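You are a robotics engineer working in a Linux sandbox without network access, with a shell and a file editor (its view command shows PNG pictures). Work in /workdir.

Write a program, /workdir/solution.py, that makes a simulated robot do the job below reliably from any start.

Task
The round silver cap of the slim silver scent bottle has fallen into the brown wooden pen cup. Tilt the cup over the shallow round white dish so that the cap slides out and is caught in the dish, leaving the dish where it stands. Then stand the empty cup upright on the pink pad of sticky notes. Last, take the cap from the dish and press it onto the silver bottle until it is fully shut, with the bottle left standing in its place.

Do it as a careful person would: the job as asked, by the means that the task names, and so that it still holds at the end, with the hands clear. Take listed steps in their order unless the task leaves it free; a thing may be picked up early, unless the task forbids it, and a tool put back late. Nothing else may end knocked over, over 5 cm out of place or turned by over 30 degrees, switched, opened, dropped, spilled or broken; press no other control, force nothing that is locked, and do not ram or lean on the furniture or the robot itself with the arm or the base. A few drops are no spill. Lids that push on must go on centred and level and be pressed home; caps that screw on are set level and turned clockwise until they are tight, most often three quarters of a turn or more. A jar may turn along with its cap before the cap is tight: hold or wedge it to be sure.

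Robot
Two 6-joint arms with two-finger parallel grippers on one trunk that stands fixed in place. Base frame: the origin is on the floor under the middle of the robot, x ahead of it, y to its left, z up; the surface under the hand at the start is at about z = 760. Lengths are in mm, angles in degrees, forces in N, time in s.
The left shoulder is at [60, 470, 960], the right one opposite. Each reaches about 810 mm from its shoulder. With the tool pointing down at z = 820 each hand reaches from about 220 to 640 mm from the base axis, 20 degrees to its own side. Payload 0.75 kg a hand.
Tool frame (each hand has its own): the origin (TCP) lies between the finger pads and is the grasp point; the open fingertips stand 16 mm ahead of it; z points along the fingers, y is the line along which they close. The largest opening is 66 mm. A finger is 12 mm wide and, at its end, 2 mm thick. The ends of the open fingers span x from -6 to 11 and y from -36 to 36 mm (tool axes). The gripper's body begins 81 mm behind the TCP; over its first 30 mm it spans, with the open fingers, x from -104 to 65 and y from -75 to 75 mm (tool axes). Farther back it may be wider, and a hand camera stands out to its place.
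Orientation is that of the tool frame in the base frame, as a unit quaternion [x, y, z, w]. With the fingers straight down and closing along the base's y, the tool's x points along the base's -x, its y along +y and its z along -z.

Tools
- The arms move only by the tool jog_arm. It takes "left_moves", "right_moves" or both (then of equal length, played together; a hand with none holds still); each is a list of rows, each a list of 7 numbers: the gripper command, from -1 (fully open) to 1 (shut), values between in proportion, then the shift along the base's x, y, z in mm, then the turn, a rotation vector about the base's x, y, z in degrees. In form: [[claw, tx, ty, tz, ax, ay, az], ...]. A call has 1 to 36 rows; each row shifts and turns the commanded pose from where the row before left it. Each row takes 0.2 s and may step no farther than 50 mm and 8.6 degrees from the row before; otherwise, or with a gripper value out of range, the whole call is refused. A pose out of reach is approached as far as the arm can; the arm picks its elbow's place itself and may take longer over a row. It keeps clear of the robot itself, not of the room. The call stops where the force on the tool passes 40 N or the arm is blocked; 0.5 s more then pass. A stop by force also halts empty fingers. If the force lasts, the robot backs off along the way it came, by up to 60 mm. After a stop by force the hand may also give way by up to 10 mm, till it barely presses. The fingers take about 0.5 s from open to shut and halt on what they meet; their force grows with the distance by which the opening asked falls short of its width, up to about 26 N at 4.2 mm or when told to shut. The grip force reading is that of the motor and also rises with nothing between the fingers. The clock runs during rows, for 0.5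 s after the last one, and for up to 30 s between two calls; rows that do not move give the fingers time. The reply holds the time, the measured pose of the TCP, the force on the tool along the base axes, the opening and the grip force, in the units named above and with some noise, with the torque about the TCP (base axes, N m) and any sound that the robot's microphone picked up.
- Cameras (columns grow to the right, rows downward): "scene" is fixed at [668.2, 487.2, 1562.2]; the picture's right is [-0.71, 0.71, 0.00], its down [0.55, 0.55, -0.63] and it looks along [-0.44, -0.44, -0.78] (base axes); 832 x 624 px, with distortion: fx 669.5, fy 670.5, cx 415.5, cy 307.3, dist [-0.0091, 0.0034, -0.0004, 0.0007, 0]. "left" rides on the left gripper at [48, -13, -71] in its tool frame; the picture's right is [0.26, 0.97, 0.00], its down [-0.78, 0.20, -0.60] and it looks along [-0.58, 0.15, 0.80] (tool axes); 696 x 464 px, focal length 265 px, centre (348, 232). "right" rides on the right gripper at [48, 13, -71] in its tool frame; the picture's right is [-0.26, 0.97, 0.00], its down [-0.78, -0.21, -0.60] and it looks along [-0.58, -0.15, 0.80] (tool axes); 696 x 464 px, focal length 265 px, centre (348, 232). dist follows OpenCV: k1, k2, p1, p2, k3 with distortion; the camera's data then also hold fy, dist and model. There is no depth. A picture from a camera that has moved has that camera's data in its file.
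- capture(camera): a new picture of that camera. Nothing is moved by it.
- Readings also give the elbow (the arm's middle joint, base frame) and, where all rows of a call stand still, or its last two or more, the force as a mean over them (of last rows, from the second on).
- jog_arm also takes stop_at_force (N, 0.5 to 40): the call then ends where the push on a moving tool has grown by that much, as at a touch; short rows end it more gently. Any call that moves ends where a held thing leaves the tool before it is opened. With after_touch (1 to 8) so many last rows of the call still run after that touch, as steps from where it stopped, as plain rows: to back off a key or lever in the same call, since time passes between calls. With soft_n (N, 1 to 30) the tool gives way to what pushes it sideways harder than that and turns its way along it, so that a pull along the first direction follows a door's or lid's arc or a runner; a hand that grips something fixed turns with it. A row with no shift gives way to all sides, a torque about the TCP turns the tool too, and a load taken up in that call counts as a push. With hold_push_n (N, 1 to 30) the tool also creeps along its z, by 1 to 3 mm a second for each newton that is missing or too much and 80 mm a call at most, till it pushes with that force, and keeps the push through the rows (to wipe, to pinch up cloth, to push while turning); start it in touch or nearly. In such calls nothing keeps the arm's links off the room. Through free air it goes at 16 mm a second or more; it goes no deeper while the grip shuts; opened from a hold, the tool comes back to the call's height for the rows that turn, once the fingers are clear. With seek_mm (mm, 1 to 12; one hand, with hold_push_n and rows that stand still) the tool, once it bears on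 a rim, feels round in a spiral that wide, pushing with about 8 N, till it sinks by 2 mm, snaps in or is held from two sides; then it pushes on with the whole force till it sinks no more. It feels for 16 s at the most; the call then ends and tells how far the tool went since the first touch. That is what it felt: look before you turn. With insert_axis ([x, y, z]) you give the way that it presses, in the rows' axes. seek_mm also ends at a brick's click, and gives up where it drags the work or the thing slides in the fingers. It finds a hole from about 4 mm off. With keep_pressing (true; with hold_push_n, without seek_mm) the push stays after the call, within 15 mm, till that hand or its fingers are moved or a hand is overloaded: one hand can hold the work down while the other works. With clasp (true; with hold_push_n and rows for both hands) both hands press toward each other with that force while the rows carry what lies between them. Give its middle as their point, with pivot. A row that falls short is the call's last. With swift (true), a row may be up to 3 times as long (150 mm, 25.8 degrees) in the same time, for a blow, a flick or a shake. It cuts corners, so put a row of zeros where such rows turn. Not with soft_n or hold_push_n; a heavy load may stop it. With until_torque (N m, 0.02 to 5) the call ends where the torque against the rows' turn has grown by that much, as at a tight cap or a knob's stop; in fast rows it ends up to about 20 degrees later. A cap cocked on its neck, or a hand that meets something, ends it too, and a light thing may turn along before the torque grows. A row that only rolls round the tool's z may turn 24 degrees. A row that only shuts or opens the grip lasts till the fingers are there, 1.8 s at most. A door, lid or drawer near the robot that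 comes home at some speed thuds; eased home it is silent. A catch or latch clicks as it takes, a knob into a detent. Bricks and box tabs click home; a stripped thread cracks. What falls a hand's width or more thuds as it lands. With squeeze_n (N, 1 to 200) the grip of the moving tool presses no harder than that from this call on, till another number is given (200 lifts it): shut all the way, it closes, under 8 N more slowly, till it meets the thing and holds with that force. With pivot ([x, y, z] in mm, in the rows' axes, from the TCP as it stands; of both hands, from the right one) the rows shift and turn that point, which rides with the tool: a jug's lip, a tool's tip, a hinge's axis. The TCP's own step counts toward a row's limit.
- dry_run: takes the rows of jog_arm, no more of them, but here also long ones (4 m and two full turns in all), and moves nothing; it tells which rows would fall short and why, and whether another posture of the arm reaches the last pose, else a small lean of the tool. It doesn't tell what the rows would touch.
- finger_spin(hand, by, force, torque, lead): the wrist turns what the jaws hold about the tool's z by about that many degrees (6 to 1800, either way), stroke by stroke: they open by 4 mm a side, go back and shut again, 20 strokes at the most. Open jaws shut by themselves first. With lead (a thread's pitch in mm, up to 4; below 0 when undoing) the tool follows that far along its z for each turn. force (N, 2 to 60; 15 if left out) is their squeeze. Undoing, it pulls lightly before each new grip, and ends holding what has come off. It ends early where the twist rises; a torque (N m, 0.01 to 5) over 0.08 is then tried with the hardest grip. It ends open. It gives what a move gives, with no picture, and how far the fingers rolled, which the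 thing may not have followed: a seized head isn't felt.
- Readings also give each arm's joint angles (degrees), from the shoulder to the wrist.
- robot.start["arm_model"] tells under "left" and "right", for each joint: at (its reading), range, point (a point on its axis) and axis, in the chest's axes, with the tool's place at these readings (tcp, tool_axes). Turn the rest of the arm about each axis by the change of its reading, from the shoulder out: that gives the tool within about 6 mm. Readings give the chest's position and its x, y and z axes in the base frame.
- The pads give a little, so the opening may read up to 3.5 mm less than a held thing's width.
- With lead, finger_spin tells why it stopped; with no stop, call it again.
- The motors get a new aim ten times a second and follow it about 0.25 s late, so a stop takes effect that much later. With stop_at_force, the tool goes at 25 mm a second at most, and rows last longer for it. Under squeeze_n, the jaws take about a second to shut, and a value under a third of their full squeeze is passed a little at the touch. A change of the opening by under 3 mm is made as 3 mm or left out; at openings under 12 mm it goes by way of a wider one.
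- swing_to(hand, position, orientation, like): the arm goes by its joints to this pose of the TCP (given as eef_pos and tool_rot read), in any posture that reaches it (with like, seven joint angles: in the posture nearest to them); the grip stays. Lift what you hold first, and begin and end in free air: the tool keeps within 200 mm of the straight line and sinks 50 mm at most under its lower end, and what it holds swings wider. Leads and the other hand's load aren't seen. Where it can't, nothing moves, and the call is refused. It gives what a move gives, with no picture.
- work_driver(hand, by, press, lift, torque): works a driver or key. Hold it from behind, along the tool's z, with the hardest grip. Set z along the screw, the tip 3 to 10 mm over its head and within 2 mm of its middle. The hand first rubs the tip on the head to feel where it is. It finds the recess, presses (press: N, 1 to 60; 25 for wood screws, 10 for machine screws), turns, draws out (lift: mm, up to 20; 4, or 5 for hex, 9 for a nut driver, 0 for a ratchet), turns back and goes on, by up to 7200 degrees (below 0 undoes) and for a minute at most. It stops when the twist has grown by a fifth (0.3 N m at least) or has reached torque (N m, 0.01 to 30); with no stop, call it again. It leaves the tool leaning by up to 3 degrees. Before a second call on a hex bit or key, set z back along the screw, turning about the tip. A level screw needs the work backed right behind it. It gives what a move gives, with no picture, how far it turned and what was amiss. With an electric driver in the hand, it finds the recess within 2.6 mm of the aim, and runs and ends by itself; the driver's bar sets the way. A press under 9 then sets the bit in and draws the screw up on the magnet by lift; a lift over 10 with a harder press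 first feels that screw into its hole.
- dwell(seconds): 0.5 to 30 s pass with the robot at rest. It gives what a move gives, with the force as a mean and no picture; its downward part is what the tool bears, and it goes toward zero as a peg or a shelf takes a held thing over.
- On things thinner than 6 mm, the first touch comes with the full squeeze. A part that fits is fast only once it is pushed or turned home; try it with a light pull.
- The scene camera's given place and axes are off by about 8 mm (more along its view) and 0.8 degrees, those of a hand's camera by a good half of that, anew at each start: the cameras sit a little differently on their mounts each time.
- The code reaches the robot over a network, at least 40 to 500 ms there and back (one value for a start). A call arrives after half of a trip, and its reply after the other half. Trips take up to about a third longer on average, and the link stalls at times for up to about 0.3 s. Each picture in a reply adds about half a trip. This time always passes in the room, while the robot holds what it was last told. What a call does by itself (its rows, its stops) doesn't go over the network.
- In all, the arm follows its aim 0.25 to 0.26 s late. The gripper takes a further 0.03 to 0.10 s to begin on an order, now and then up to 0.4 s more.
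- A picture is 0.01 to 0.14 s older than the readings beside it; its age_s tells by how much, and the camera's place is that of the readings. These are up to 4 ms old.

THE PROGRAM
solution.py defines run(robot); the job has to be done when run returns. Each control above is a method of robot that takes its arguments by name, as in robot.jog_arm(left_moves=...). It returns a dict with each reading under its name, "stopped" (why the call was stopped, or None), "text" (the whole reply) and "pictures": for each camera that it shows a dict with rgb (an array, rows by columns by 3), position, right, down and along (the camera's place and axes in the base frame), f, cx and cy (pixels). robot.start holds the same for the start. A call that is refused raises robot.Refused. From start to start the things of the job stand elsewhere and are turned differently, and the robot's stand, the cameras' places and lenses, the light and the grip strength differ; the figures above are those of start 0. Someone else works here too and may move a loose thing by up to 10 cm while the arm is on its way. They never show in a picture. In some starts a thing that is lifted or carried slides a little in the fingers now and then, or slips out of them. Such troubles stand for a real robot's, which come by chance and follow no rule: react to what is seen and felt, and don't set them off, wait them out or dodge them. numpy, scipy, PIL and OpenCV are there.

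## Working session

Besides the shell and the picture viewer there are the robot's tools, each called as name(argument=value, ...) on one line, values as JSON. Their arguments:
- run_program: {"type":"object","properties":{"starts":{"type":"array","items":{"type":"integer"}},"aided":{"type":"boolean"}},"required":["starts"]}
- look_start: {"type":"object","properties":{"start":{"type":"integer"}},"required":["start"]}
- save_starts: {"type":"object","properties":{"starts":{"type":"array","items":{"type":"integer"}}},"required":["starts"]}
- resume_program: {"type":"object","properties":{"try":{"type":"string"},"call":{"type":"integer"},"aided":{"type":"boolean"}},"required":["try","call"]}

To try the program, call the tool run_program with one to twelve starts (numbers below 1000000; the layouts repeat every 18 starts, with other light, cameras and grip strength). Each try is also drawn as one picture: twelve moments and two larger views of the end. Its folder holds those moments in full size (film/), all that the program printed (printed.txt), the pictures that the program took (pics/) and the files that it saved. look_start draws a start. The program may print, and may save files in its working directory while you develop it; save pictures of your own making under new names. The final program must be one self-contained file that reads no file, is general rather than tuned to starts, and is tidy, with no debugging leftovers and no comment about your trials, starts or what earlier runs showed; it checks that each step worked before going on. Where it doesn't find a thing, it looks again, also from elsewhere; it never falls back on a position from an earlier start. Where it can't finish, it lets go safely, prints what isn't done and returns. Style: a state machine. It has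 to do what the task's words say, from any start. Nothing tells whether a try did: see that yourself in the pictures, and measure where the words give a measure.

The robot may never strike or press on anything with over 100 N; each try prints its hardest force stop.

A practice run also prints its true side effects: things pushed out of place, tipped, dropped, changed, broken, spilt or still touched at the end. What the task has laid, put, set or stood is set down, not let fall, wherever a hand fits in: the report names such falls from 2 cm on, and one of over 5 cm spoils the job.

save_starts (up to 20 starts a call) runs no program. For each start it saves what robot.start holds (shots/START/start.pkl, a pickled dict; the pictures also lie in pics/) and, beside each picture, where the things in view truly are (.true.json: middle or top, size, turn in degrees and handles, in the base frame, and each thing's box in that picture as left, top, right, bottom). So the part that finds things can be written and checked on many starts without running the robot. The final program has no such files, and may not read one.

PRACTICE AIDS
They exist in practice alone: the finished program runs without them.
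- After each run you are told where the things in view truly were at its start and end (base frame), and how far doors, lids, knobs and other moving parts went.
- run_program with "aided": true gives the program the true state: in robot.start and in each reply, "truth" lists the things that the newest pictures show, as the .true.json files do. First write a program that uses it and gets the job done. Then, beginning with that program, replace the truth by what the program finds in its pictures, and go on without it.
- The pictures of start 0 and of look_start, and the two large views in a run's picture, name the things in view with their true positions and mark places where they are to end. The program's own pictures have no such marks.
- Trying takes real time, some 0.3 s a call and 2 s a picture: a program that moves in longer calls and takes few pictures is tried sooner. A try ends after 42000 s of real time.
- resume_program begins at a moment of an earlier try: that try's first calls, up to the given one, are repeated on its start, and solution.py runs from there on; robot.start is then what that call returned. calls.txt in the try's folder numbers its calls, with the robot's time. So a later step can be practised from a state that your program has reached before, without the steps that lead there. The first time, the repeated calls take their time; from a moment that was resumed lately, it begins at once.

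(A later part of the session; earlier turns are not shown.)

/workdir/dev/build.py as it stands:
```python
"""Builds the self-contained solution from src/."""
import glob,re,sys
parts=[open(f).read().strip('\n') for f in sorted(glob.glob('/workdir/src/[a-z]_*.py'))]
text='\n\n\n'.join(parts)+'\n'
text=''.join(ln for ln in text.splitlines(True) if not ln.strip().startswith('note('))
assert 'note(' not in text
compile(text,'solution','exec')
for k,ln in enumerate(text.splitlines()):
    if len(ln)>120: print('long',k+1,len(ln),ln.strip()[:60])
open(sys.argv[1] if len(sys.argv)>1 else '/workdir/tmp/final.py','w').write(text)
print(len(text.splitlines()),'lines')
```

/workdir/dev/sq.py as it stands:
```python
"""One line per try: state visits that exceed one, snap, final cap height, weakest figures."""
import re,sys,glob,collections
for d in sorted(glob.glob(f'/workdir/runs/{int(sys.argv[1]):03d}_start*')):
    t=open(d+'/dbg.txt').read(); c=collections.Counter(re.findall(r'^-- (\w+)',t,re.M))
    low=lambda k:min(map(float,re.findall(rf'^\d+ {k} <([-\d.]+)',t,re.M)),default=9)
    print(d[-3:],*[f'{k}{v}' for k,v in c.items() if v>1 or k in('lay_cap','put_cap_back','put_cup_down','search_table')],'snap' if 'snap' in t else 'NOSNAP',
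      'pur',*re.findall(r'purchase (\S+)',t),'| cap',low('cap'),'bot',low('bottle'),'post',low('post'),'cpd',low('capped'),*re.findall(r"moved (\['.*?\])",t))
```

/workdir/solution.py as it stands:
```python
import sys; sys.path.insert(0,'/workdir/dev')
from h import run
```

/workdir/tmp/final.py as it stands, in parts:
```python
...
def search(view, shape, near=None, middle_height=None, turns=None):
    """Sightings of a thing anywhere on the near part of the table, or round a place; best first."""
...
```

run_program(starts=[412,413,414,415,416,417,418,419,420,421,422,423], aided=true)

```text
start 412: the program ran to its end; ended at 531 s after 277 calls; force stops 0; side effects: none; picture: runs/067_start412/film.png
truly, at the start (base frame, mm): wooden pen cup middle [341.0, 176.0, 812.0], turned -26.0 degrees; trinket dish middle [355.0, 47.0, 772.0], turned -10.0 degrees; sticky notes middle [302.0, 380.0, 765.0], turned 169.0 degrees; silver scent bottle middle [420.0, -135.0, 819.0], turned 121.0 degrees; silver bottle cap middle [341.0, 176.0, 787.0], turned -26.0 degrees; mobile phone middle [525.0, 475.0, 765.0], turned 76.0 degrees; creased handkerchief middle [668.0, 147.0, 777.0], its own corners [[526.0, 285.0, 778.0], [528.0, 26.0, 780.0], [793.0, 20.0, 777.0], [791.0, 279.0, 781.0]], 100% lying open; table ironing board middle [665.0, 150.0, 768.0], turned -90.0 degrees
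truly, at the end (base frame, mm): wooden pen cup middle [303.0, 369.0, 822.0], turned -39.0 degrees; trinket dish middle [355.0, 47.0, 772.0], turned -10.0 degrees; sticky notes middle [302.0, 380.0, 765.0], turned 169.0 degrees; silver scent bottle middle [421.0, -136.0, 819.0], turned 121.0 degrees; silver bottle cap middle [421.0, -136.0, 886.0], turned 17.0 degrees; teaspoon middle [490.0, -320.0, 767.0], turned -78.0 degrees; mobile phone middle [525.0, 475.0, 765.0], turned 76.0 degrees
truly, parts that move: dial turns from 0 (shut) to 355 (open) degrees: 0 at the start, 0 to 0 on the way, 0 at the end; kettle switch turns from 0 (shut) to 14 (open) degrees: 0 at the start, 0 to 0 on the way, 0 at the end; kettle lid turns from 0 (shut) to 82 (open) degrees: -0 at the start, -0 to -0 on the way, -0 at the end; spray bottle trigger turns from 0 (shut) to 20 (open) degrees: -0 at the start, -0 to -0 on the way, -0 at the end
+++

start 413: the program ran to its end; ended at 576 s after 252 calls; force stops 0; side effects: none; picture: runs/067_start413/film.png
truly, at the start (base frame, mm): wooden pen cup middle [397.0, 133.0, 812.0], turned -86.0 degrees; trinket dish middle [472.0, -9.0, 772.0], turned -107.0 degrees; sticky notes middle [457.0, 238.0, 765.0], turned -90.0 degrees; silver scent bottle middle [420.0, -122.0, 819.0], turned 131.0 degrees; silver bottle cap middle [397.0, 133.0, 787.0], turned -86.0 degrees; mug middle [645.0, -330.0, 807.0], turned -80.0 degrees; teaspoon middle [540.0, -370.0, 767.0], turned -78.0 degrees; mobile phone middle [575.0, 425.0, 765.0], turned 76.0 degrees
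truly, at the end (base frame, mm): wooden pen cup middle [466.0, 234.0, 822.0], turned -35.0 degrees; trinket dish middle [472.0, -9.0, 772.0], turned -107.0 degrees; sticky notes middle [457.0, 238.0, 765.0], turned -90.0 degrees; silver scent bottle middle [420.0, -122.0, 819.0], turned 131.0 degrees; silver bottle cap middle [420.0, -122.0, 886.0], turned 79.0 degrees; teaspoon middle [540.0, -370.0, 767.0], turned -78.0 degrees
truly, parts that move: iron heat dial turns from 0 (shut) to 270 (open) degrees: 0 at the start, 0 to 0 on the way, 0 at the end; dial turns from 0 (shut) to 355 (open) degrees: 0 at the start, 0 to 0 on the way, 0 at the end; kettle switch turns from 0 (shut) to 14 (open) degrees: 0 at the start, 0 to 0 on the way, 0 at the end; kettle lid turns from 0 (shut) to 82 (open) degrees: -0 at the start, -0 to -0 on the way, -0 at the end; spray bottle trigger turns from 0 (shut) to 20 (open) degrees: -0 at the start, -0 to -0 on the way, -0 at the end; desk fan vanes turns from 0 (shut) to 180 (open) degrees: 0 at the start, 0 to 0 on the way, 0 at the end
+++

start 414: the program ran to its end; ended at 380 s after 196 calls; force stops 0; side effects: none; picture: runs/067_start414/film.png
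truly, at the start (base frame, mm): wooden pen cup middle [451.0, 201.0, 812.0], turned -167.0 degrees; trinket dish middle [405.0, 81.0, 772.0], turned 174.0 degrees; sticky notes middle [421.0, 358.0, 765.0], turned 78.0 degrees; silver scent bottle middle [357.0, -24.0, 819.0], turned -131.0 degrees; silver bottle cap middle [451.0, 201.0, 787.0], turned -167.0 degrees
truly, at the end (base frame, mm): wooden pen cup middle [425.0, 358.0, 822.0], turned -151.0 degrees; trinket dish middle [405.0, 81.0, 772.0], turned 174.0 degrees; sticky notes middle [421.0, 358.0, 765.0], turned 78.0 degrees; silver scent bottle middle [357.0, -24.0, 819.0], turned -130.0 degrees; teaspoon middle [490.0, -320.0, 767.0], turned -78.0 degrees; mobile phone middle [525.0, 475.0, 765.0], turned 76.0 degrees; power bank middle [515.0, 575.0, 771.0], turned 108.0 degrees; sponge middle [540.0, -610.0, 776.0]
truly, parts that move: dial turns from 0 (shut) to 355 (open) degrees: 0 at the start, 0 to 0 on the way, 0 at the end
+++

start 415: the program ran to its end; ended at 361 s after 174 calls; force stops 0; side effects: none; picture: runs/067_start415/film.png
truly, at the start (base frame, mm): wooden pen cup middle [376.0, 305.0, 812.0], turned 68.0 degrees; trinket dish middle [344.0, 154.0, 772.0], turned 90.0 degrees; sticky notes middle [368.0, 562.0, 765.0], turned 72.0 degrees; silver scent bottle middle [363.0, -66.0, 819.0], turned -52.0 degrees; spray bottle trigger middle [664.0, -474.0, 985.0], turned to -0.0 degrees (shut 0.0, open 20.0); sponge middle [540.0, -510.0, 776.0]; lid middle [670.0, -360.0, 970.0], turned -90.0 degrees; spray bottle middle [670.0, -510.0, 895.0], turned -80.0 degrees; water bottle middle [670.0, -360.0, 866.0], turned -90.0 degrees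; teaspoon middle [490.0, -220.0, 767.0], turned -78.0 degrees; silver bottle cap middle [376.0, 305.0, 787.0], turned 68.0 degrees; lid middle [705.0, -250.0, 913.0], turned 35.0 degrees; mug middle [595.0, -180.0, 807.0], turned -80.0 degrees; desk fan vanes middle [825.0, -431.0, 1025.0], turned to 0.0 degrees (shut 0.0, open 180.0); coffee jar middle [705.0, -250.0, 841.0], turned 35.0 degrees
truly, at the end (base frame, mm): wooden pen cup middle [369.0, 555.0, 822.0], turned 76.0 degrees; trinket dish middle [344.0, 154.0, 772.0], turned 90.0 degrees; sticky notes middle [368.0, 562.0, 765.0], turned 72.0 degrees; silver scent bottle middle [363.0, -66.0, 819.0], turned -52.0 degrees; sponge middle [540.0, -510.0, 776.0]; mobile phone middle [525.0, 575.0, 765.0], turned 76.0 degrees
truly, parts that move: spray bottle trigger turns from 0 (shut) to 20 (open) degrees: -0 at the start, -0 to -0 on the way, -0 at the end; desk fan vanes turns from 0 (shut) to 180 (open) degrees: 0 at the start, 0 to 0 on the way, 0 at the end; dial turns from 0 (shut) to 355 (open) degrees: 0 at the start, 0 to 0 on the way, 0 at the end; iron heat dial turns from 0 (shut) to 270 (open) degrees: 0 at the start, 0 to 0 on the way, 0 at the end; kitchen scale tare button slides from 0 (shut) to 2 (open) mm: -0 at the start, -0 to -0 on the way, -0 at the end; kettle lid turns from 0 (shut) to 82 (open) degrees: -0 at the start, -0 to -0 on the way, -0 at the end; kettle switch turns from 0 (shut) to 14 (open) degrees: 0 at the start, 0 to 0 on the way, 0 at the end
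+++

start 416: the program ran to its end; ended at 502 s after 204 calls; force stops 0; side effects: none; picture: runs/067_start416/film.png
truly, at the start (base frame, mm): wooden pen cup middle [422.0, 152.0, 812.0], turned -168.0 degrees; trinket dish middle [495.0, 41.0, 772.0], turned -1.0 degrees; sticky notes middle [561.0, 240.0, 765.0], turned 5.0 degrees; silver scent bottle middle [429.0, -139.0, 819.0], turned -4.0 degrees; silver bottle cap middle [422.0, 152.0, 787.0], turned -168.0 degrees
truly, at the end (base frame, mm): wooden pen cup middle [564.0, 238.0, 822.0], turned -176.0 degrees; trinket dish middle [495.0, 40.0, 772.0], turned -1.0 degrees; sticky notes middle [561.0, 240.0, 765.0], turned 5.0 degrees; silver scent bottle middle [429.0, -139.0, 819.0], turned -4.0 degrees; silver bottle cap middle [429.0, -139.0, 886.0], turned -157.0 degrees
+++

start 417: the program ran to its end; ended at 352 s after 171 calls; force stops 0; side effects: none; picture: runs/067_start417/film.png
truly, at the start (base frame, mm): wooden pen cup middle [423.0, 146.0, 812.0], turned -28.0 degrees; trinket dish middle [466.0, -8.0, 772.0], turned 115.0 degrees; sticky notes middle [443.0, 295.0, 765.0], turned -96.0 degrees; silver scent bottle middle [471.0, -178.0, 819.0], turned -50.0 degrees; silver bottle cap middle [423.0, 146.0, 787.0], turned -29.0 degrees; mobile phone middle [625.0, 375.0, 765.0], turned 76.0 degrees
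truly, at the end (base frame, mm): wooden pen cup middle [446.0, 292.0, 822.0], turned 49.0 degrees; trinket dish middle [466.0, -8.0, 772.0], turned 115.0 degrees; sticky notes middle [443.0, 295.0, 765.0], turned -96.0 degrees; silver scent bottle middle [471.0, -178.0, 819.0], turned -50.0 degrees; silver bottle cap middle [471.0, -178.0, 886.0], turned -78.0 degrees
truly, parts that move: dial turns from 0 (shut) to 355 (open) degrees: 0 at the start, 0 to 0 on the way, 0 at the end; kettle switch turns from 0 (shut) to 14 (open) degrees: 0 at the start, 0 to 0 on the way, 0 at the end; kettle lid turns from 0 (shut) to 82 (open) degrees: -0 at the start, -0 to -0 on the way, -0 at the end
+++

start 418: the program ran to its end; ended at 410 s after 229 calls; force stops 0; side effects: none; picture: runs/067_start418/film.png
truly, at the start (base frame, mm): wooden pen cup middle [456.0, 66.0, 812.0], turned 24.0 degrees; trinket dish middle [384.0, -84.0, 772.0], turned 162.0 degrees; sticky notes middle [361.0, 178.0, 765.0], turned 98.0 degrees; silver scent bottle middle [524.0, -176.0, 819.0], turned 146.0 degrees; silver bottle cap middle [456.0, 66.0, 787.0], turned 24.0 degrees
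truly, at the end (base frame, mm): wooden pen cup middle [364.0, 175.0, 822.0], turned 0.0 degrees; trinket dish middle [384.0, -84.0, 772.0], turned 162.0 degrees; sticky notes middle [361.0, 178.0, 765.0], turned 98.0 degrees; silver scent bottle middle [523.0, -175.0, 819.0], turned 146.0 degrees; teaspoon middle [540.0, -470.0, 767.0], turned -78.0 degrees
truly, parts that move: dial turns from 0 (shut) to 355 (open) degrees: 0 at the start, 0 to 0 on the way, 0 at the end; kettle lid turns from 0 (shut) to 82 (open) degrees: -0 at the start, -0 to -0 on the way, -0 at the end; kettle switch turns from 0 (shut) to 14 (open) degrees: 0 at the start, 0 to 0 on the way, 0 at the end
+++

start 419: the program ran to its end; ended at 522 s after 330 calls; force stops 0; side effects: none; picture: runs/067_start419/film.png
truly, at the start (base frame, mm): wooden pen cup middle [479.0, 24.0, 812.0], turned -53.0 degrees; trinket dish middle [406.0, -117.0, 772.0], turned -71.0 degrees; sticky notes middle [458.0, 144.0, 765.0], turned -135.0 degrees; silver scent bottle middle [514.0, -184.0, 819.0], turned -45.0 degrees; silver bottle cap middle [479.0, 24.0, 787.0], turned -53.0 degrees; mobile phone middle [625.0, 275.0, 765.0], turned 76.0 degrees
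truly, at the end (base frame, mm): wooden pen cup middle [463.0, 142.0, 822.0], turned -41.0 degrees; trinket dish middle [405.0, -118.0, 772.0], turned -72.0 degrees; sticky notes middle [458.0, 144.0, 765.0], turned -135.0 degrees; silver scent bottle middle [514.0, -183.0, 819.0], turned -45.0 degrees
truly, parts that move: dial turns from 0 (shut) to 355 (open) degrees: 0 at the start, 0 to 0 on the way, 0 at the end
+++

start 420: the program ran to its end; ended at 679 s after 338 calls; force stops 0; side effects: none; picture: runs/067_start420/film.png
truly, at the start (base frame, mm): wooden pen cup middle [398.0, 193.0, 812.0], turned -29.0 degrees; trinket dish middle [425.0, 26.0, 772.0], turned 64.0 degrees; sticky notes middle [454.0, 423.0, 765.0], turned -52.0 degrees; silver scent bottle middle [404.0, -135.0, 819.0], turned -45.0 degrees; silver bottle cap middle [398.0, 193.0, 787.0], turned -29.0 degrees
truly, at the end (base frame, mm): wooden pen cup middle [456.0, 423.0, 822.0], turned 66.0 degrees; trinket dish middle [425.0, 26.0, 772.0], turned 64.0 degrees; sticky notes middle [454.0, 423.0, 765.0], turned -52.0 degrees; silver scent bottle middle [399.0, -137.0, 819.0], turned -41.0 degrees; silver bottle cap middle [399.0, -137.0, 886.0], turned 79.0 degrees
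truly, parts that move: dial turns from 0 (shut) to 355 (open) degrees: 0 at the start, 0 to 0 on the way, 0 at the end; spray bottle trigger turns from 0 (shut) to 20 (open) degrees: -0 at the start, -0 to -0 on the way, -0 at the end; desk fan vanes turns from 0 (shut) to 180 (open) degrees: 0 at the start, 0 to 0 on the way, 0 at the end; kettle switch turns from 0 (shut) to 14 (open) degrees: 0 at the start, 0 to 0 on the way, 0 at the end
+++

start 421: the program ran to its end; ended at 428 s after 214 calls; force stops 0; side effects: none; picture: runs/067_start421/film.png
truly, at the start (base frame, mm): wooden pen cup middle [330.0, 295.0, 812.0], turned 45.0 degrees; trinket dish middle [375.0, 143.0, 772.0], turned -117.0 degrees; sticky notes middle [361.0, 501.0, 765.0], turned 121.0 degrees; silver scent bottle middle [456.0, -53.0, 819.0], turned 171.0 degrees; spray bottle trigger middle [664.0, -474.0, 985.0], turned to -0.0 degrees (shut 0.0, open 20.0); sponge middle [540.0, -510.0, 776.0]; lid middle [670.0, -360.0, 970.0], turned -90.0 degrees; spray bottle middle [670.0, -510.0, 895.0], turned -80.0 degrees; water bottle middle [670.0, -360.0, 866.0], turned -90.0 degrees; mobile phone middle [525.0, 575.0, 765.0], turned 76.0 degrees; teaspoon middle [490.0, -220.0, 767.0], turned -78.0 degrees; power bank middle [515.0, 675.0, 771.0], turned 108.0 degrees; grey lead plug middle [641.0, 538.0, 763.0], turned 113.0 degrees; desk fan vanes middle [825.0, -431.0, 1025.0], turned to 0.0 degrees (shut 0.0, open 180.0); mug middle [595.0, -180.0, 807.0], turned -80.0 degrees
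truly, at the end (base frame, mm): wooden pen cup middle [358.0, 496.0, 822.0], turned -179.0 degrees; trinket dish middle [375.0, 143.0, 772.0], turned -117.0 degrees; sticky notes middle [361.0, 501.0, 765.0], turned 121.0 degrees; silver scent bottle middle [456.0, -53.0, 819.0], turned 172.0 degrees; mobile phone middle [525.0, 575.0, 765.0], turned 76.0 degrees; sponge middle [540.0, -510.0, 776.0]
truly, parts that move: spray bottle trigger turns from 0 (shut) to 20 (open) degrees: -0 at the start, -0 to -0 on the way, -0 at the end; desk fan vanes turns from 0 (shut) to 180 (open) degrees: 0 at the start, 0 to 0 on the way, 0 at the end; dial turns from 0 (shut) to 355 (open) degrees: 0 at the start, 0 to 0 on the way, 0 at the end; kettle lid turns from 0 (shut) to 82 (open) degrees: -0 at the start, -0 to -0 on the way, -0 at the end; kettle switch turns from 0 (shut) to 14 (open) degrees: 0 at the start, 0 to 0 on the way, 0 at the end
+++

start 422: the program ran to its end; ended at 388 s after 178 calls; force stops 0; side effects: none; picture: runs/067_start422/film.png
truly, at the start (base frame, mm): wooden pen cup middle [608.0, 241.0, 812.0], turned 174.0 degrees; trinket dish middle [498.0, 70.0, 772.0], turned -82.0 degrees; sticky notes middle [496.0, 363.0, 765.0], turned -142.0 degrees; silver scent bottle middle [436.0, -60.0, 819.0], turned -161.0 degrees
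truly, at the end (base frame, mm): wooden pen cup middle [491.0, 366.0, 822.0], turned 153.0 degrees; trinket dish middle [499.0, 70.0, 772.0], turned -85.0 degrees; sticky notes middle [496.0, 363.0, 765.0], turned -142.0 degrees; silver scent bottle middle [436.0, -60.0, 819.0], turned -162.0 degrees
truly, parts that move: dial turns from 0 (shut) to 355 (open) degrees: 0 at the start, 0 to 0 on the way, 0 at the end
+++

start 423: the program ran to its end; ended at 341 s after 163 calls; force stops 0; side effects: none; picture: runs/067_start423/film.png
truly, at the start (base frame, mm): wooden pen cup middle [355.0, 146.0, 812.0], turned -105.0 degrees; trinket dish middle [361.0, -25.0, 772.0], turned -16.0 degrees; sticky notes middle [424.0, 334.0, 765.0], turned -124.0 degrees; silver scent bottle middle [476.0, -137.0, 819.0], turned -52.0 degrees; silver bottle cap middle [355.0, 146.0, 787.0], turned -105.0 degrees; mobile phone middle [575.0, 425.0, 765.0], turned 76.0 degrees; power bank middle [565.0, 525.0, 771.0], turned 108.0 degrees; grey lead plug middle [691.0, 388.0, 763.0], turned 113.0 degrees; creased handkerchief middle [718.0, 97.0, 777.0], its own corners [[576.0, 235.0, 778.0], [578.0, -24.0, 780.0], [843.0, -30.0, 777.0], [841.0, 229.0, 781.0]], 100% lying open; table ironing board middle [715.0, 100.0, 768.0], turned -90.0 degrees
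truly, at the end (base frame, mm): wooden pen cup middle [419.0, 337.0, 822.0], turned 7.0 degrees; trinket dish middle [361.0, -25.0, 772.0], turned -16.0 degrees; sticky notes middle [424.0, 334.0, 765.0], turned -124.0 degrees; silver scent bottle middle [475.0, -138.0, 819.0], turned -52.0 degrees
truly, parts that move: dial turns from 0 (shut) to 355 (open) degrees: 0 at the start, 0 to 0 on the way, 0 at the end; kettle switch turns from 0 (shut) to 14 (open) degrees: 0 at the start, 0 to 0 on the way, 0 at the end; kettle lid turns from 0 (shut) to 82 (open) degrees: -0 at the start, -0 to -0 on the way, -0 at the end
+++
```

```bash
cd /workdir/dev; python3 sq.py 67; python3 - <<'E'
import glob,re
for run in('054','067'):
  for f in sorted(glob.glob(f'/workdir/runs/{run}_start*/dbg.txt')):
    t=open(f).read(); P=[l for l in t.splitlines() if ' push ' in l]; L=[l for l in t.splitlines() if ' lift [' in l]
    print(f.split('/')[3],'max tilt',max(int(re.search(r' t(\d+) b',l)[1]) for l in P),P[-1].split('push')[1].split('|')[0],'| end',L[-1].split('|')[1],re.findall(r'mount (\S+)',t))
E
grep -E "^--|hooked|level" ../runs/067_start420/dbg.txt | cut -c1-130
```

```text
412 find_cap2 reach_cap2 take_cap2 reach_bottle2 lay_cap1 hook_cap4 lift_cap_off3 snap pur 7.57 4.80 | cap 0.45 bot 0.58 post 0.55 cpd 0.85
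413 find_cap3 reach_cap3 take_cap3 reach_bottle3 lay_cap2 hook_cap2 snap pur 6.97 5.51 6.65 | cap 0.64 bot 0.59 post 0.63 cpd 0.82
414 find_cap2 reach_cap2 take_cap2 put_cap_back1 snap pur -1.53 6.49 | cap 0.58 bot 0.54 post 0.58 cpd 0.77
415 reach_bottle2 snap pur 5.64 | cap 0.51 bot 0.59 post 0.56 cpd 0.8
416 find_cap2 reach_cap2 take_cap2 reach_bottle3 lay_cap1 snap pur 2.99 7.60 | cap 0.39 bot 0.79 post 0.64 cpd 0.87
417 snap pur 6.83 | cap 0.54 bot 0.75 post 0.58 cpd 0.81
418 reach_cup2 take_cup2 reach_dish2 put_cup_down1 reach_pad2 hook_cap2 snap pur 6.89 | cap 0.65 bot 0.45 post 0.6 cpd 0.74
419 reach_cup2 take_cup2 reach_pad2 put_cup_down1 hook_cap6 lift_cap_off5 snap pur 5.91 | cap 0.69 bot 0.54 post 0.67 cpd 0.84
420 reach_cup2 take_cup2 reach_dish3 put_cup_down1 find_cap2 reach_cap2 take_cap2 reach_bottle3 lay_cap1 post_watcher2 bring_cap_over2 hook_cap4 lift_cap_off3 level_cap2 snap pur 7.10 6.42 | cap 0.73 bot 0.41 post 0.64 cpd 0.85
421 reach_bottle3 post_watcher2 bring_cap_over2 hook_cap2 snap pur 6.71 | cap 0.45 bot 0.0 post 0.5 cpd 0.89
422 find_cap2 reach_cap2 take_cap2 reach_bottle2 lay_cap1 snap pur 4.70 6.91 | cap 0.53 bot 0.47 post 0.62 cpd 0.82
423 reach_cap2 take_cap2 snap pur 8.32 | cap 0.32 bot 0.63 post 0.62 cpd 0.81
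054_start312 max tilt 1  [0.9 0.4 0.2] [9.8, 8.8, 24.9]  | end  [  0.   1. 107.] t0 b0 ['1.30', '1.36']
054_start313 max tilt 4  [ 0.4  0.4 -1.7] [12.1, 11.7, 15.3]  | end  [  0.   0. 107.] t0 b0 ['1.33', '1.35']
054_start314 max tilt 1  [0.4 0.1 0.5] [8.0, 8.9, 18.9]  | end  [  0.   0. 107.] t0 b0 ['1.28', '1.37']
054_start315 max tilt 2  [ 0.3  0.4 -3. ] [10.1, 8.4, 15.6]  | end  [  0.   0. 107.] t0 b0 ['1.28', '1.42']
054_start316 max tilt 1  [ 0.4 -0.5 -1. ] [10.8, -8.6, 20.7]  | end  [  0.   0. 107.] t0 b0 ['1.34', '1.38']
054_start317 max tilt 2  [ 0.2 -0.3  1.4] [7.4, 3.2, 18.8]  | end  [ -1.   0. 107.] t0 b0 ['1.33', '1.39']
054_start318 max tilt 1  [ 0.3  0.3 -1.8] [8.3, 6.8, 20.4]  | end  [  0.   0. 107.] t0 b0 ['1.26', '1.34']
054_start319 max tilt 5  [-1.   1.5 -2.2] [7.7, 8.7, 19.4]  | end  [  0.   0. 107.] t0 b0 ['1.25', '1.42']
054_start320 max tilt 0  [ 1.5  0.2 -1.4] [10.9, 11.1, 14.4]  | end  [  0.   0. 107.] t0 b0 ['1.20', '1.38']
054_start321 max tilt 1  [ 0.3 -0.1 -0.2] [5.4, 5.4, 22.7]  | end  [  0.   0. 107.] t0 b0 ['1.28', '1.35']
054_start322 max tilt 1  [ 0.4  1.  -1.9] [9.7, 8.4, 17.4]  | end  [  0.   0. 107.] t0 b0 ['1.16', '1.39']
054_start323 max tilt 2  [ 0.8  0.1 -1.1] [7.4, 6.8, 19.6]  | end  [  0.   0. 107.] t0 b0 ['1.28', '1.41']
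067_start412 max tilt 2  [ 0.6  0.6 -1.4] [12.5, 12.4, 16.3]  | end  [  0.   0. 107.] t0 b0 ['1.11', '1.25', '1.39']
067_start413 max tilt 4  [ 1.  -0.3  0.3] [8.9, 7.0, 21.5]  | end  [  0.   0. 107.] t0 b0 ['1.25', '1.34']
067_start414 max tilt 2  [ 0.9 -0.7 -2.4] [6.9, -10.4, 18.3]  | end  [  0.   0. 107.] t0 b0 ['1.04', '1.19', '1.36']
067_start415 max tilt 1  [0.1 0.5 1.3] [8.3, 10.8, 20.5]  | end  [  0.   0. 107.] t0 b0 ['1.26', '1.34']
067_start416 max tilt 2  [ 0.4 -0.2 -1.2] [6.9, 6.8, 18.0]  | end  [  0.   0. 107.] t0 b0 ['1.28', '1.36']
067_start417 max tilt 0  [ 0.4  0.4 -3.4] [7.4, 8.3, 23.3]  | end  [  0.   0. 107.] t0 b0 ['1.26', '1.42']
067_start418 max tilt 1  [ 1.   0.6 -3.2] [10.0, 5.6, 21.9]  | end  [  0.   0. 107.] t0 b0 ['1.33', '1.41']
067_start419 max tilt 3  [ 0.8  0.4 -3.2] [13.6, 8.5, 16.1]  | end  [  0.   0. 107.] t0 b0 ['1.32', '1.37']
067_start420 max tilt 3  [ 1.8 -0.5 -0.7] [10.2, 9.3, 21.6]  | end  [  0.   0. 107.] t0 b0 ['1.33', '1.38']
067_start421 max tilt 1  [ 0.4  0.9 -2.9] [9.3, 9.9, 20.4]  | end  [  0.   0. 107.] t0 b0 ['1.28', '1.35']
067_start422 max tilt 2  [ 0.2  0.6 -0.4] [9.9, 11.7, 16.9]  | end  [  0.   0. 107.] t0 b0 ['1.32', '1.37']
067_start423 max tilt 1  [-0.2  0.  -3.1] [9.0, 7.9, 21.8]  | end  [  0.   0. 107.] t0 b0 ['1.29', '1.40']
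-- begin 0 0.0
-- survey 4 10.3
-- reach_cup 7 10.3
-- take_cup 10 24.6
-- reach_dish 23 43.8
-- put_cup_down 25 51.1
-- reach_cup 37 82.0
-- take_cup 40 89.7
-- reach_dish 56 110.7
-- reach_dish 58 117.9
-- pour 61 121.8
-- check_dish 72 167.8
-- reach_pad 76 176.5
-- stand_cup 79 178.6
-- find_cap 96 212.6
-- reach_cap 100 224.4
-- take_cap 102 255.4
-- reach_bottle 118 274.8
-- lay_cap 118 274.8
-- find_cap 131 305.1
-- reach_cap 140 341.4
-- take_cap 144 356.0
-- reach_bottle 160 375.7
-- post_watcher 164 386.5
-- bring_cap_over 169 406.6
-- hook_cap 172 416.9
195 hooked [-1.1  0.1  0.3] [0. 0. 0.] | [  2.  -3. 119.] t16 b0
-- lift_cap_off 195 445.7
-- hook_cap 199 449.3
227 hooked [-0.8 -0.1 -6.6] [ 1.  -0.8  0. ] | [  2.  -4. 112.] t16 b0
-- level_cap 227 481.3
228 level [-0.8  0.9 -9.6] | [  2.  -3. 109.] t12 b1
229 level [-1.5  0.3 -9.7] | [  1.  -2. 109.] t8 b1
230 level [ -1.1  -0.5 -10.4] | [  0.  -2. 109.] t4 b2
231 level [ 1.2 -0.7 -9.3] | [  0.  -1. 110.] t1 b0
-- lift_cap_off 232 490.1
-- reach_bottle 233 493.6
-- post_watcher 238 508.0
-- bring_cap_over 243 525.5
-- hook_cap 246 536.6
270 hooked [-1.5 -0.1  1. ] [-0.1  1.3  0. ] | [ -1.  -4. 119.] t16 b0
-- lift_cap_off 270 566.2
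-- hook_cap 274 569.9
299 hooked [-0.4  3.  -6. ] [0. 0. 0.] | [  0.  -4. 112.] t18 b1
-- level_cap 299 599.5
300 level [-1.   3.6 -8.6] | [ -2.  -3. 110.] t14 b2
301 level [-0.2  3.  -9.5] | [  0.  -2. 109.] t9 b0
302 level [-0.7  1.9 -7.4] | [ -1.  -2. 112.] t5 b0
303 level [ -0.5   2.1 -10.1] | [ -1.   0. 109.] t1 b0
-- reach_top 310 622.3
-- press_cap 315 641.8
-- finish 336 671.4
```

```bash
cd /workdir/dev; python3 build.py; cd ..; cp tmp/final.py solution.py; python3 - <<'E'
import re,collections
t=open('solution.py').read()
c=collections.Counter(re.findall(r'[A-Za-z_]\w*',t))
print('unused:',[n for n in re.findall(r'^\s*(?:def|class) (\w+)',t,re.M)+re.findall(r'^\s*([A-Z_]{3,})\b',t,re.M)+re.findall(r'self\.(\w+)',t) if c[n]==1 and not n.startswith('__')])
E
grep -n "open(\|np.load\|imread\|pickle\|imwrite\|truth\|note(" solution.py; sed -n '/def press_cap/,/def finish/p' solution.py
```

```text
2348 lines
unused: []
    def press_cap(self):
        """Presses with the fingertips until the cap is heard to snap, and keeps them from pushing sideways.
        A press off its middle only cocks the cap, so each further press aims a little differently."""
        arm, bottle, axes = self.arm, self.layout[CAPPED], self.plan.end[:3, :3]
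        shift = about_z(heading_of(axes[:, 2])) @ [*next(self.press_shifts), 0]
        for height, doubt in ((22, 17), (12, 4), (6, 2)):
            view = arm.look()
            seen = track(view, CAPPED, bottle, doubt, 2, pivot=UP * CAPPED.height)
            if seen.fit < 0.7 and track(view, BOTTLE, bottle, doubt, 2, pivot=UP * NECK).fit > seen.fit + 0.15:
                self.layout.places[BOTTLE] = self.layout.places.pop(CAPPED)
                raise Setback("the cap is not on the bottle")
            if seen.fit < GOOD_FIT[CAPPED]:
                raise self.layout.miss(CAPPED)
            bottle = seen.frame
            arm.move(shifted(over_cap(bottle, axes, height), shift), 5, within=2)
        touch = over_cap(bottle, axes, 0)[:3, 3] + shift
        for _ in range(50):
            arm.creep((touch - arm.tool[:3, 3]) * [0.5, 0.5, 0] - UP * 2)
            force = arm.reading("force")
            if force[2] > 33 or size(force) > 37 or self.rig.heard("snap") or arm.tool[2, 3] < touch[2] - 12:
                break
        for _ in range(30):
            arm.creep((touch - arm.tool[:3, 3]) * [0.5, 0.5, 0] + UP * 4)
            if arm.tool[2, 3] > touch[2] + 4:
                break
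        arm.move(over_cap(bottle, axes, 40), 8)
        if not self.rig.heard("snap"):
            return self.press_cap
        self.done.add(SHUT)
        return self.finish

    def finish(self):
```

run_program(starts=[500,501,502,503,504,505,506,507,508,509,510,511])

```text
start 500: the program ran to its end; ended at 380 s after 181 calls; force stops 0; side effects: none; picture: runs/068_start500/film.png
truly, at the start (base frame, mm): wooden pen cup middle [487.0, 248.0, 812.0], turned 91.0 degrees; trinket dish middle [471.0, 95.0, 772.0], turned 117.0 degrees; sticky notes middle [380.0, 324.0, 765.0], turned 115.0 degrees; silver scent bottle middle [424.0, -116.0, 819.0], turned -115.0 degrees; silver bottle cap middle [487.0, 248.0, 787.0], turned 91.0 degrees; mug middle [645.0, -230.0, 807.0], turned -80.0 degrees; teaspoon middle [540.0, -270.0, 767.0], turned -78.0 degrees; mug middle [715.0, -130.0, 807.0], turned -125.0 degrees
truly, at the end (base frame, mm): wooden pen cup middle [385.0, 317.0, 822.0], turned -14.0 degrees; trinket dish middle [468.0, 97.0, 772.0], turned 117.0 degrees; sticky notes middle [380.0, 324.0, 765.0], turned 115.0 degrees; silver scent bottle middle [423.0, -116.0, 819.0], turned -115.0 degrees; silver bottle cap middle [423.0, -116.0, 886.0], turned 148.0 degrees
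truly, parts that move: iron heat dial turns from 0 (shut) to 270 (open) degrees: 0 at the start, 0 to 0 on the way, 0 at the end; dial turns from 0 (shut) to 355 (open) degrees: 0 at the start, 0 to 0 on the way, 0 at the end; spray bottle trigger turns from 0 (shut) to 20 (open) degrees: -0 at the start, -0 to -0 on the way, -0 at the end; desk fan vanes turns from 0 (shut) to 180 (open) degrees: 0 at the start, 0 to 0 on the way, 0 at the end; kettle switch turns from 0 (shut) to 14 (open) degrees: 0 at the start, 0 to 0 on the way, 0 at the end; kettle lid turns from 0 (shut) to 82 (open) degrees: -0 at the start, -0 to -0 on the way, -0 at the end; desk fan speed dial turns from 0 (shut) to 120 (open) degrees: 0 at the start, 0 to 0 on the way, 0 at the end
Done: tilting the cap out of the cup into the dish
Done: standing the cup on the pad
Done: pressing the cap home on the bottle

start 501: the program ran to its end; ended at 407 s after 191 calls; force stops 0; side effects: none; picture: runs/068_start501/film.png
truly, at the start (base frame, mm): wooden pen cup middle [443.0, 166.0, 812.0], turned 102.0 degrees; trinket dish middle [468.0, 6.0, 772.0], turned -1.0 degrees; sticky notes middle [396.0, 339.0, 765.0], turned -74.0 degrees; silver scent bottle middle [404.0, -95.0, 819.0], turned 124.0 degrees; silver bottle cap middle [443.0, 166.0, 787.0], turned 102.0 degrees; mobile phone middle [575.0, 425.0, 765.0], turned 76.0 degrees
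truly, at the end (base frame, mm): wooden pen cup middle [400.0, 337.0, 822.0], turned 54.0 degrees; trinket dish middle [468.0, 8.0, 772.0], turned 0.0 degrees; sticky notes middle [396.0, 339.0, 765.0], turned -74.0 degrees; silver scent bottle middle [403.0, -95.0, 819.0], turned 124.0 degrees; teaspoon middle [540.0, -370.0, 767.0], turned -78.0 degrees; silver bottle cap middle [403.0, -95.0, 886.0], turned 3.0 degrees
truly, parts that move: dial turns from 0 (shut) to 355 (open) degrees: 0 at the start, 0 to 0 on the way, 0 at the end; kettle switch turns from 0 (shut) to 14 (open) degrees: 0 at the start, 0 to 0 on the way, 0 at the end
Done: tilting the cap out of the cup into the dish
Done: standing the cup on the pad
Done: pressing the cap home on the bottle

start 502: the program ran to its end; ended at 340 s after 163 calls; force stops 0; side effects: none; picture: runs/068_start502/film.png
truly, at the start (base frame, mm): wooden pen cup middle [341.0, 176.0, 812.0], turned -26.0 degrees; trinket dish middle [355.0, 47.0, 772.0], turned -10.0 degrees; sticky notes middle [302.0, 380.0, 765.0], turned 169.0 degrees; silver scent bottle middle [420.0, -135.0, 819.0], turned 121.0 degrees; silver bottle cap middle [341.0, 176.0, 787.0], turned -26.0 degrees; mobile phone middle [525.0, 475.0, 765.0], turned 76.0 degrees
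truly, at the end (base frame, mm): wooden pen cup middle [304.0, 370.0, 822.0], turned -39.0 degrees; trinket dish middle [355.0, 46.0, 772.0], turned -10.0 degrees; sticky notes middle [302.0, 380.0, 765.0], turned 169.0 degrees; silver scent bottle middle [420.0, -135.0, 819.0], turned 121.0 degrees; silver bottle cap middle [420.0, -135.0, 886.0], turned 159.0 degrees; mobile phone middle [525.0, 475.0, 765.0], turned 76.0 degrees; teaspoon middle [490.0, -320.0, 767.0], turned -78.0 degrees
truly, parts that move: dial turns from 0 (shut) to 355 (open) degrees: 0 at the start, 0 to 0 on the way, 0 at the end; kettle lid turns from 0 (shut) to 82 (open) degrees: -0 at the start, -0 to -0 on the way, -0 at the end; kettle switch turns from 0 (shut) to 14 (open) degrees: 0 at the start, 0 to 0 on the way, 0 at the end; spray bottle trigger turns from 0 (shut) to 20 (open) degrees: -0 at the start, -0 to -0 on the way, -0 at the end; iron heat dial turns from 0 (shut) to 270 (open) degrees: 0 at the start, 0 to 0 on the way, 0 at the end
Done: tilting the cap out of the cup into the dish
Done: standing the cup on the pad
Done: pressing the cap home on the bottle

start 503: the program ran to its end; ended at 482 s after 229 calls; force stops 0; side effects: none; picture: runs/068_start503/film.png
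truly, at the start (base frame, mm): wooden pen cup middle [397.0, 133.0, 812.0], turned -86.0 degrees; trinket dish middle [472.0, -9.0, 772.0], turned -108.0 degrees; sticky notes middle [457.0, 238.0, 765.0], turned -90.0 degrees; silver scent bottle middle [420.0, -122.0, 819.0], turned 130.0 degrees; silver bottle cap middle [397.0, 133.0, 787.0], turned -86.0 degrees; mobile phone middle [575.0, 425.0, 765.0], turned 76.0 degrees
truly, at the end (base frame, mm): wooden pen cup middle [465.0, 234.0, 822.0], turned -34.0 degrees; trinket dish middle [469.0, -11.0, 772.0], turned -104.0 degrees; sticky notes middle [457.0, 238.0, 765.0], turned -90.0 degrees; silver scent bottle middle [419.0, -122.0, 819.0], turned 131.0 degrees; silver bottle cap middle [419.0, -122.0, 886.0], turned -26.0 degrees; teaspoon middle [540.0, -370.0, 767.0], turned -78.0 degrees
truly, parts that move: dial turns from 0 (shut) to 355 (open) degrees: 0 at the start, 0 to 0 on the way, 0 at the end; kettle switch turns from 0 (shut) to 14 (open) degrees: 0 at the start, 0 to 0 on the way, 0 at the end; kettle lid turns from 0 (shut) to 82 (open) degrees: -0 at the start, -0 to -0 on the way, -0 at the end; spray bottle trigger turns from 0 (shut) to 20 (open) degrees: -0 at the start, -0 to -0 on the way, -0 at the end; desk fan vanes turns from 0 (shut) to 180 (open) degrees: 0 at the start, 0 to 0 on the way, 0 at the end
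Done: tilting the cap out of the cup into the dish
Done: standing the cup on the pad
Done: pressing the cap home on the bottle

start 504: the program ran to its end; ended at 121 s after 61 calls; force stops 0; side effects: chrome scent/cap tipped; picture: runs/068_start504/film.png
truly, at the start (base frame, mm): wooden pen cup middle [451.0, 201.0, 812.0], turned -167.0 degrees; trinket dish middle [405.0, 81.0, 772.0], turned 174.0 degrees; sticky notes middle [421.0, 358.0, 765.0], turned 78.0 degrees; silver scent bottle middle [357.0, -24.0, 819.0], turned -131.0 degrees
truly, at the end (base frame, mm): wooden pen cup middle [444.0, 292.0, 819.0], turned 86.0 degrees; trinket dish middle [405.0, 81.0, 772.0], turned 174.0 degrees; sticky notes middle [421.0, 358.0, 765.0], turned 78.0 degrees; silver scent bottle middle [357.0, -24.0, 819.0], turned -131.0 degrees; teaspoon middle [490.0, -320.0, 767.0], turned -78.0 degrees; mobile phone middle [525.0, 475.0, 765.0], turned 76.0 degrees; power bank middle [515.0, 575.0, 771.0], turned 108.0 degrees
truly, parts that move: iron heat dial turns from 0 (shut) to 270 (open) degrees: 0 at the start, 0 to 0 on the way, 0 at the end
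Setback in put_cup_down: the left arm has no free way.
Setback in reach_cup: no arm can take the cup.
Setback in reach_cup: no arm can take the cup.
Setback in reach_cup: no arm can take the cup.
Setback in reach_cup: no arm can take the cup.
Setback in reach_cup: no arm can take the cup.
Setback in reach_cup: no arm can take the cup.
Setback in reach_cup: no arm can take the cup.
Setback in reach_cup: no arm can take the cup.
Setback in reach_cup: no arm can take the cup.
Setback in reach_cup: no arm can take the cup.
Giving up: reach_cup has been tried too often.
Not done: tilting the cap out of the cup into the dish
Not done: standing the cup on the pad
Not done: pressing the cap home on the bottle

start 505: the program ran to its end; ended at 318 s after 166 calls; force stops 0; side effects: none; picture: runs/068_start505/film.png
truly, at the start (base frame, mm): wooden pen cup middle [376.0, 305.0, 812.0], turned 68.0 degrees; trinket dish middle [344.0, 154.0, 772.0], turned 90.0 degrees; sticky notes middle [368.0, 562.0, 765.0], turned 72.0 degrees; silver scent bottle middle [363.0, -66.0, 819.0], turned -52.0 degrees; silver bottle cap middle [376.0, 305.0, 787.0], turned 68.0 degrees; mobile phone middle [525.0, 575.0, 765.0], turned 76.0 degrees; power bank middle [515.0, 675.0, 771.0], turned 108.0 degrees; teaspoon middle [490.0, -220.0, 767.0], turned -78.0 degrees; mug middle [595.0, -180.0, 807.0], turned -80.0 degrees; grey lead plug middle [641.0, 538.0, 763.0], turned 113.0 degrees; mug middle [665.0, -80.0, 807.0], turned -125.0 degrees
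truly, at the end (base frame, mm): wooden pen cup middle [366.0, 565.0, 822.0], turned -149.0 degrees; trinket dish middle [344.0, 154.0, 772.0], turned 90.0 degrees; sticky notes middle [368.0, 562.0, 765.0], turned 72.0 degrees; silver scent bottle middle [363.0, -65.0, 819.0], turned -50.0 degrees; sponge middle [540.0, -510.0, 776.0]; mobile phone middle [525.0, 575.0, 765.0], turned 76.0 degrees
truly, parts that move: kettle switch turns from 0 (shut) to 14 (open) degrees: 0 at the start, 0 to 0 on the way, 0 at the end
Done: tilting the cap out of the cup into the dish
Done: standing the cup on the pad
Done: pressing the cap home on the bottle

start 506: the program ran to its end; ended at 340 s after 196 calls; force stops 0; side effects: none; picture: runs/068_start506/film.png
truly, at the start (base frame, mm): wooden pen cup middle [422.0, 152.0, 812.0], turned -168.0 degrees; trinket dish middle [495.0, 41.0, 772.0], turned -1.0 degrees; sticky notes middle [561.0, 240.0, 765.0], turned 6.0 degrees; silver scent bottle middle [429.0, -139.0, 819.0], turned -4.0 degrees
truly, at the end (base frame, mm): wooden pen cup middle [565.0, 240.0, 822.0], turned -54.0 degrees; trinket dish middle [495.0, 41.0, 772.0], turned -1.0 degrees; sticky notes middle [561.0, 240.0, 765.0], turned 5.0 degrees; silver scent bottle middle [429.0, -139.0, 819.0], turned -4.0 degrees; silver bottle cap middle [429.0, -139.0, 886.0], turned -142.0 degrees
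truly, parts that move: spray bottle trigger turns from 0 (shut) to 20 (open) degrees: -0 at the start, -0 to -0 on the way, -0 at the end; kettle switch turns from 0 (shut) to 14 (open) degrees: 0 at the start, 0 to 0 on the way, 0 at the end
Done: tilting the cap out of the cup into the dish
Done: standing the cup on the pad
Done: pressing the cap home on the bottle

start 507: the program ran to its end; ended at 385 s after 170 calls; force stops 0; side effects: none; picture: runs/068_start507/film.png
truly, at the start (base frame, mm): wooden pen cup middle [423.0, 146.0, 812.0], turned -28.0 degrees; trinket dish middle [466.0, -8.0, 772.0], turned 115.0 degrees; sticky notes middle [443.0, 295.0, 765.0], turned -96.0 degrees; silver scent bottle middle [471.0, -178.0, 819.0], turned -50.0 degrees; silver bottle cap middle [423.0, 146.0, 787.0], turned -29.0 degrees
truly, at the end (base frame, mm): wooden pen cup middle [453.0, 293.0, 822.0], turned -40.0 degrees; trinket dish middle [466.0, -8.0, 772.0], turned 115.0 degrees; sticky notes middle [443.0, 295.0, 765.0], turned -96.0 degrees; silver scent bottle middle [471.0, -179.0, 819.0], turned -46.0 degrees; silver bottle cap middle [471.0, -179.0, 886.0], turned 166.0 degrees
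truly, parts that move: dial turns from 0 (shut) to 355 (open) degrees: 0 at the start, 0 to 0 on the way, 0 at the end
Done: tilting the cap out of the cup into the dish
Done: standing the cup on the pad
Done: pressing the cap home on the bottle

start 508: the program ran to its end; ended at 344 s after 168 calls; force stops 0; side effects: none; picture: runs/068_start508/film.png
truly, at the start (base frame, mm): wooden pen cup middle [456.0, 66.0, 812.0], turned 24.0 degrees; trinket dish middle [384.0, -84.0, 772.0], turned 162.0 degrees; sticky notes middle [361.0, 178.0, 765.0], turned 98.0 degrees; silver scent bottle middle [524.0, -176.0, 819.0], turned 146.0 degrees; mobile phone middle [575.0, 325.0, 765.0], turned 76.0 degrees
truly, at the end (base frame, mm): wooden pen cup middle [362.0, 177.0, 822.0], turned 0.0 degrees; trinket dish middle [384.0, -84.0, 772.0], turned 162.0 degrees; sticky notes middle [361.0, 178.0, 765.0], turned 98.0 degrees; silver scent bottle middle [521.0, -176.0, 819.0], turned 145.0 degrees; teaspoon middle [540.0, -470.0, 767.0], turned -78.0 degrees
truly, parts that move: dial turns from 0 (shut) to 355 (open) degrees: 0 at the start, 0 to 0 on the way, 0 at the end; kettle switch turns from 0 (shut) to 14 (open) degrees: 0 at the start, 0 to 0 on the way, 0 at the end; kettle lid turns from 0 (shut) to 82 (open) degrees: -0 at the start, -0 to -0 on the way, -0 at the end
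Done: tilting the cap out of the cup into the dish
Done: standing the cup on the pad
Done: pressing the cap home on the bottle

start 509: the program ran to its end; ended at 383 s after 213 calls; force stops 0; side effects: none; picture: runs/068_start509/film.png
truly, at the start (base frame, mm): wooden pen cup middle [479.0, 24.0, 812.0], turned -53.0 degrees; trinket dish middle [406.0, -117.0, 772.0], turned -71.0 degrees; sticky notes middle [458.0, 144.0, 765.0], turned -135.0 degrees; silver scent bottle middle [514.0, -184.0, 819.0], turned -45.0 degrees; silver bottle cap middle [479.0, 24.0, 787.0], turned -53.0 degrees; mobile phone middle [625.0, 275.0, 765.0], turned 76.0 degrees
truly, at the end (base frame, mm): wooden pen cup middle [455.0, 138.0, 822.0], turned -38.0 degrees; trinket dish middle [406.0, -117.0, 772.0], turned -71.0 degrees; sticky notes middle [458.0, 144.0, 765.0], turned -135.0 degrees; silver scent bottle middle [509.0, -187.0, 819.0], turned -50.0 degrees; silver bottle cap middle [509.0, -187.0, 886.0], turned -148.0 degrees
truly, parts that move: dial turns from 0 (shut) to 355 (open) degrees: 0 at the start, 0 to 0 on the way, 0 at the end; kettle lid turns from 0 (shut) to 82 (open) degrees: -0 at the start, -0 to -0 on the way, -0 at the end
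Done: tilting the cap out of the cup into the dish
Done: standing the cup on the pad
Done: pressing the cap home on the bottle

start 510: the program ran to its end; ended at 398 s after 226 calls; force stops 0; side effects: none; picture: runs/068_start510/film.png
truly, at the start (base frame, mm): wooden pen cup middle [398.0, 193.0, 812.0], turned -29.0 degrees; trinket dish middle [425.0, 26.0, 772.0], turned 64.0 degrees; sticky notes middle [454.0, 423.0, 765.0], turned -52.0 degrees; silver scent bottle middle [404.0, -135.0, 819.0], turned -45.0 degrees; silver bottle cap middle [398.0, 193.0, 787.0], turned -29.0 degrees
truly, at the end (base frame, mm): wooden pen cup middle [456.0, 421.0, 822.0], turned 20.0 degrees; trinket dish middle [425.0, 26.0, 772.0], turned 64.0 degrees; sticky notes middle [454.0, 423.0, 765.0], turned -52.0 degrees; silver scent bottle middle [403.0, -135.0, 819.0], turned -45.0 degrees; silver bottle cap middle [403.0, -135.0, 886.0], turned 164.0 degrees
truly, parts that move: iron heat dial turns from 0 (shut) to 270 (open) degrees: 0 at the start, 0 to 0 on the way, 0 at the end; dial turns from 0 (shut) to 355 (open) degrees: 0 at the start, 0 to 0 on the way, 0 at the end; spray bottle trigger turns from 0 (shut) to 20 (open) degrees: -0 at the start, -0 to -0 on the way, -0 at the end; desk fan vanes turns from 0 (shut) to 180 (open) degrees: 0 at the start, 0 to 0 on the way, 0 at the end; kettle switch turns from 0 (shut) to 14 (open) degrees: 0 at the start, 0 to 0 on the way, 0 at the end
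Done: tilting the cap out of the cup into the dish
Done: standing the cup on the pad
Done: pressing the cap home on the bottle

start 511: the program ran to its end; ended at 323 s after 170 calls; force stops 0; side effects: none; picture: runs/068_start511/film.png
truly, at the start (base frame, mm): wooden pen cup middle [330.0, 295.0, 812.0], turned 45.0 degrees; trinket dish middle [375.0, 143.0, 772.0], turned -117.0 degrees; sticky notes middle [361.0, 501.0, 765.0], turned 121.0 degrees; silver scent bottle middle [456.0, -53.0, 819.0], turned 171.0 degrees; silver bottle cap middle [330.0, 295.0, 787.0], turned 45.0 degrees; teaspoon middle [490.0, -220.0, 767.0], turned -78.0 degrees; mug middle [595.0, -180.0, 807.0], turned -80.0 degrees
truly, at the end (base frame, mm): wooden pen cup middle [364.0, 495.0, 822.0], turned 66.0 degrees; trinket dish middle [375.0, 143.0, 772.0], turned -117.0 degrees; sticky notes middle [361.0, 501.0, 765.0], turned 121.0 degrees; silver scent bottle middle [454.0, -52.0, 819.0], turned 173.0 degrees; sponge middle [540.0, -510.0, 776.0]; mobile phone middle [525.0, 575.0, 765.0], turned 76.0 degrees
truly, parts that move: dial turns from 0 (shut) to 355 (open) degrees: 0 at the start, 0 to 0 on the way, 0 at the end; iron heat dial turns from 0 (shut) to 270 (open) degrees: 0 at the start, 0 to 0 on the way, 0 at the end; kitchen scale tare button slides from 0 (shut) to 2 (open) mm: -0 at the start, -0 to -0 on the way, -0 at the end; kettle switch turns from 0 (shut) to 14 (open) degrees: 0 at the start, 0 to 0 on the way, 0 at the end
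Done: tilting the cap out of the cup into the dish
Done: standing the cup on the pad
Done: pressing the cap home on the bottle
```

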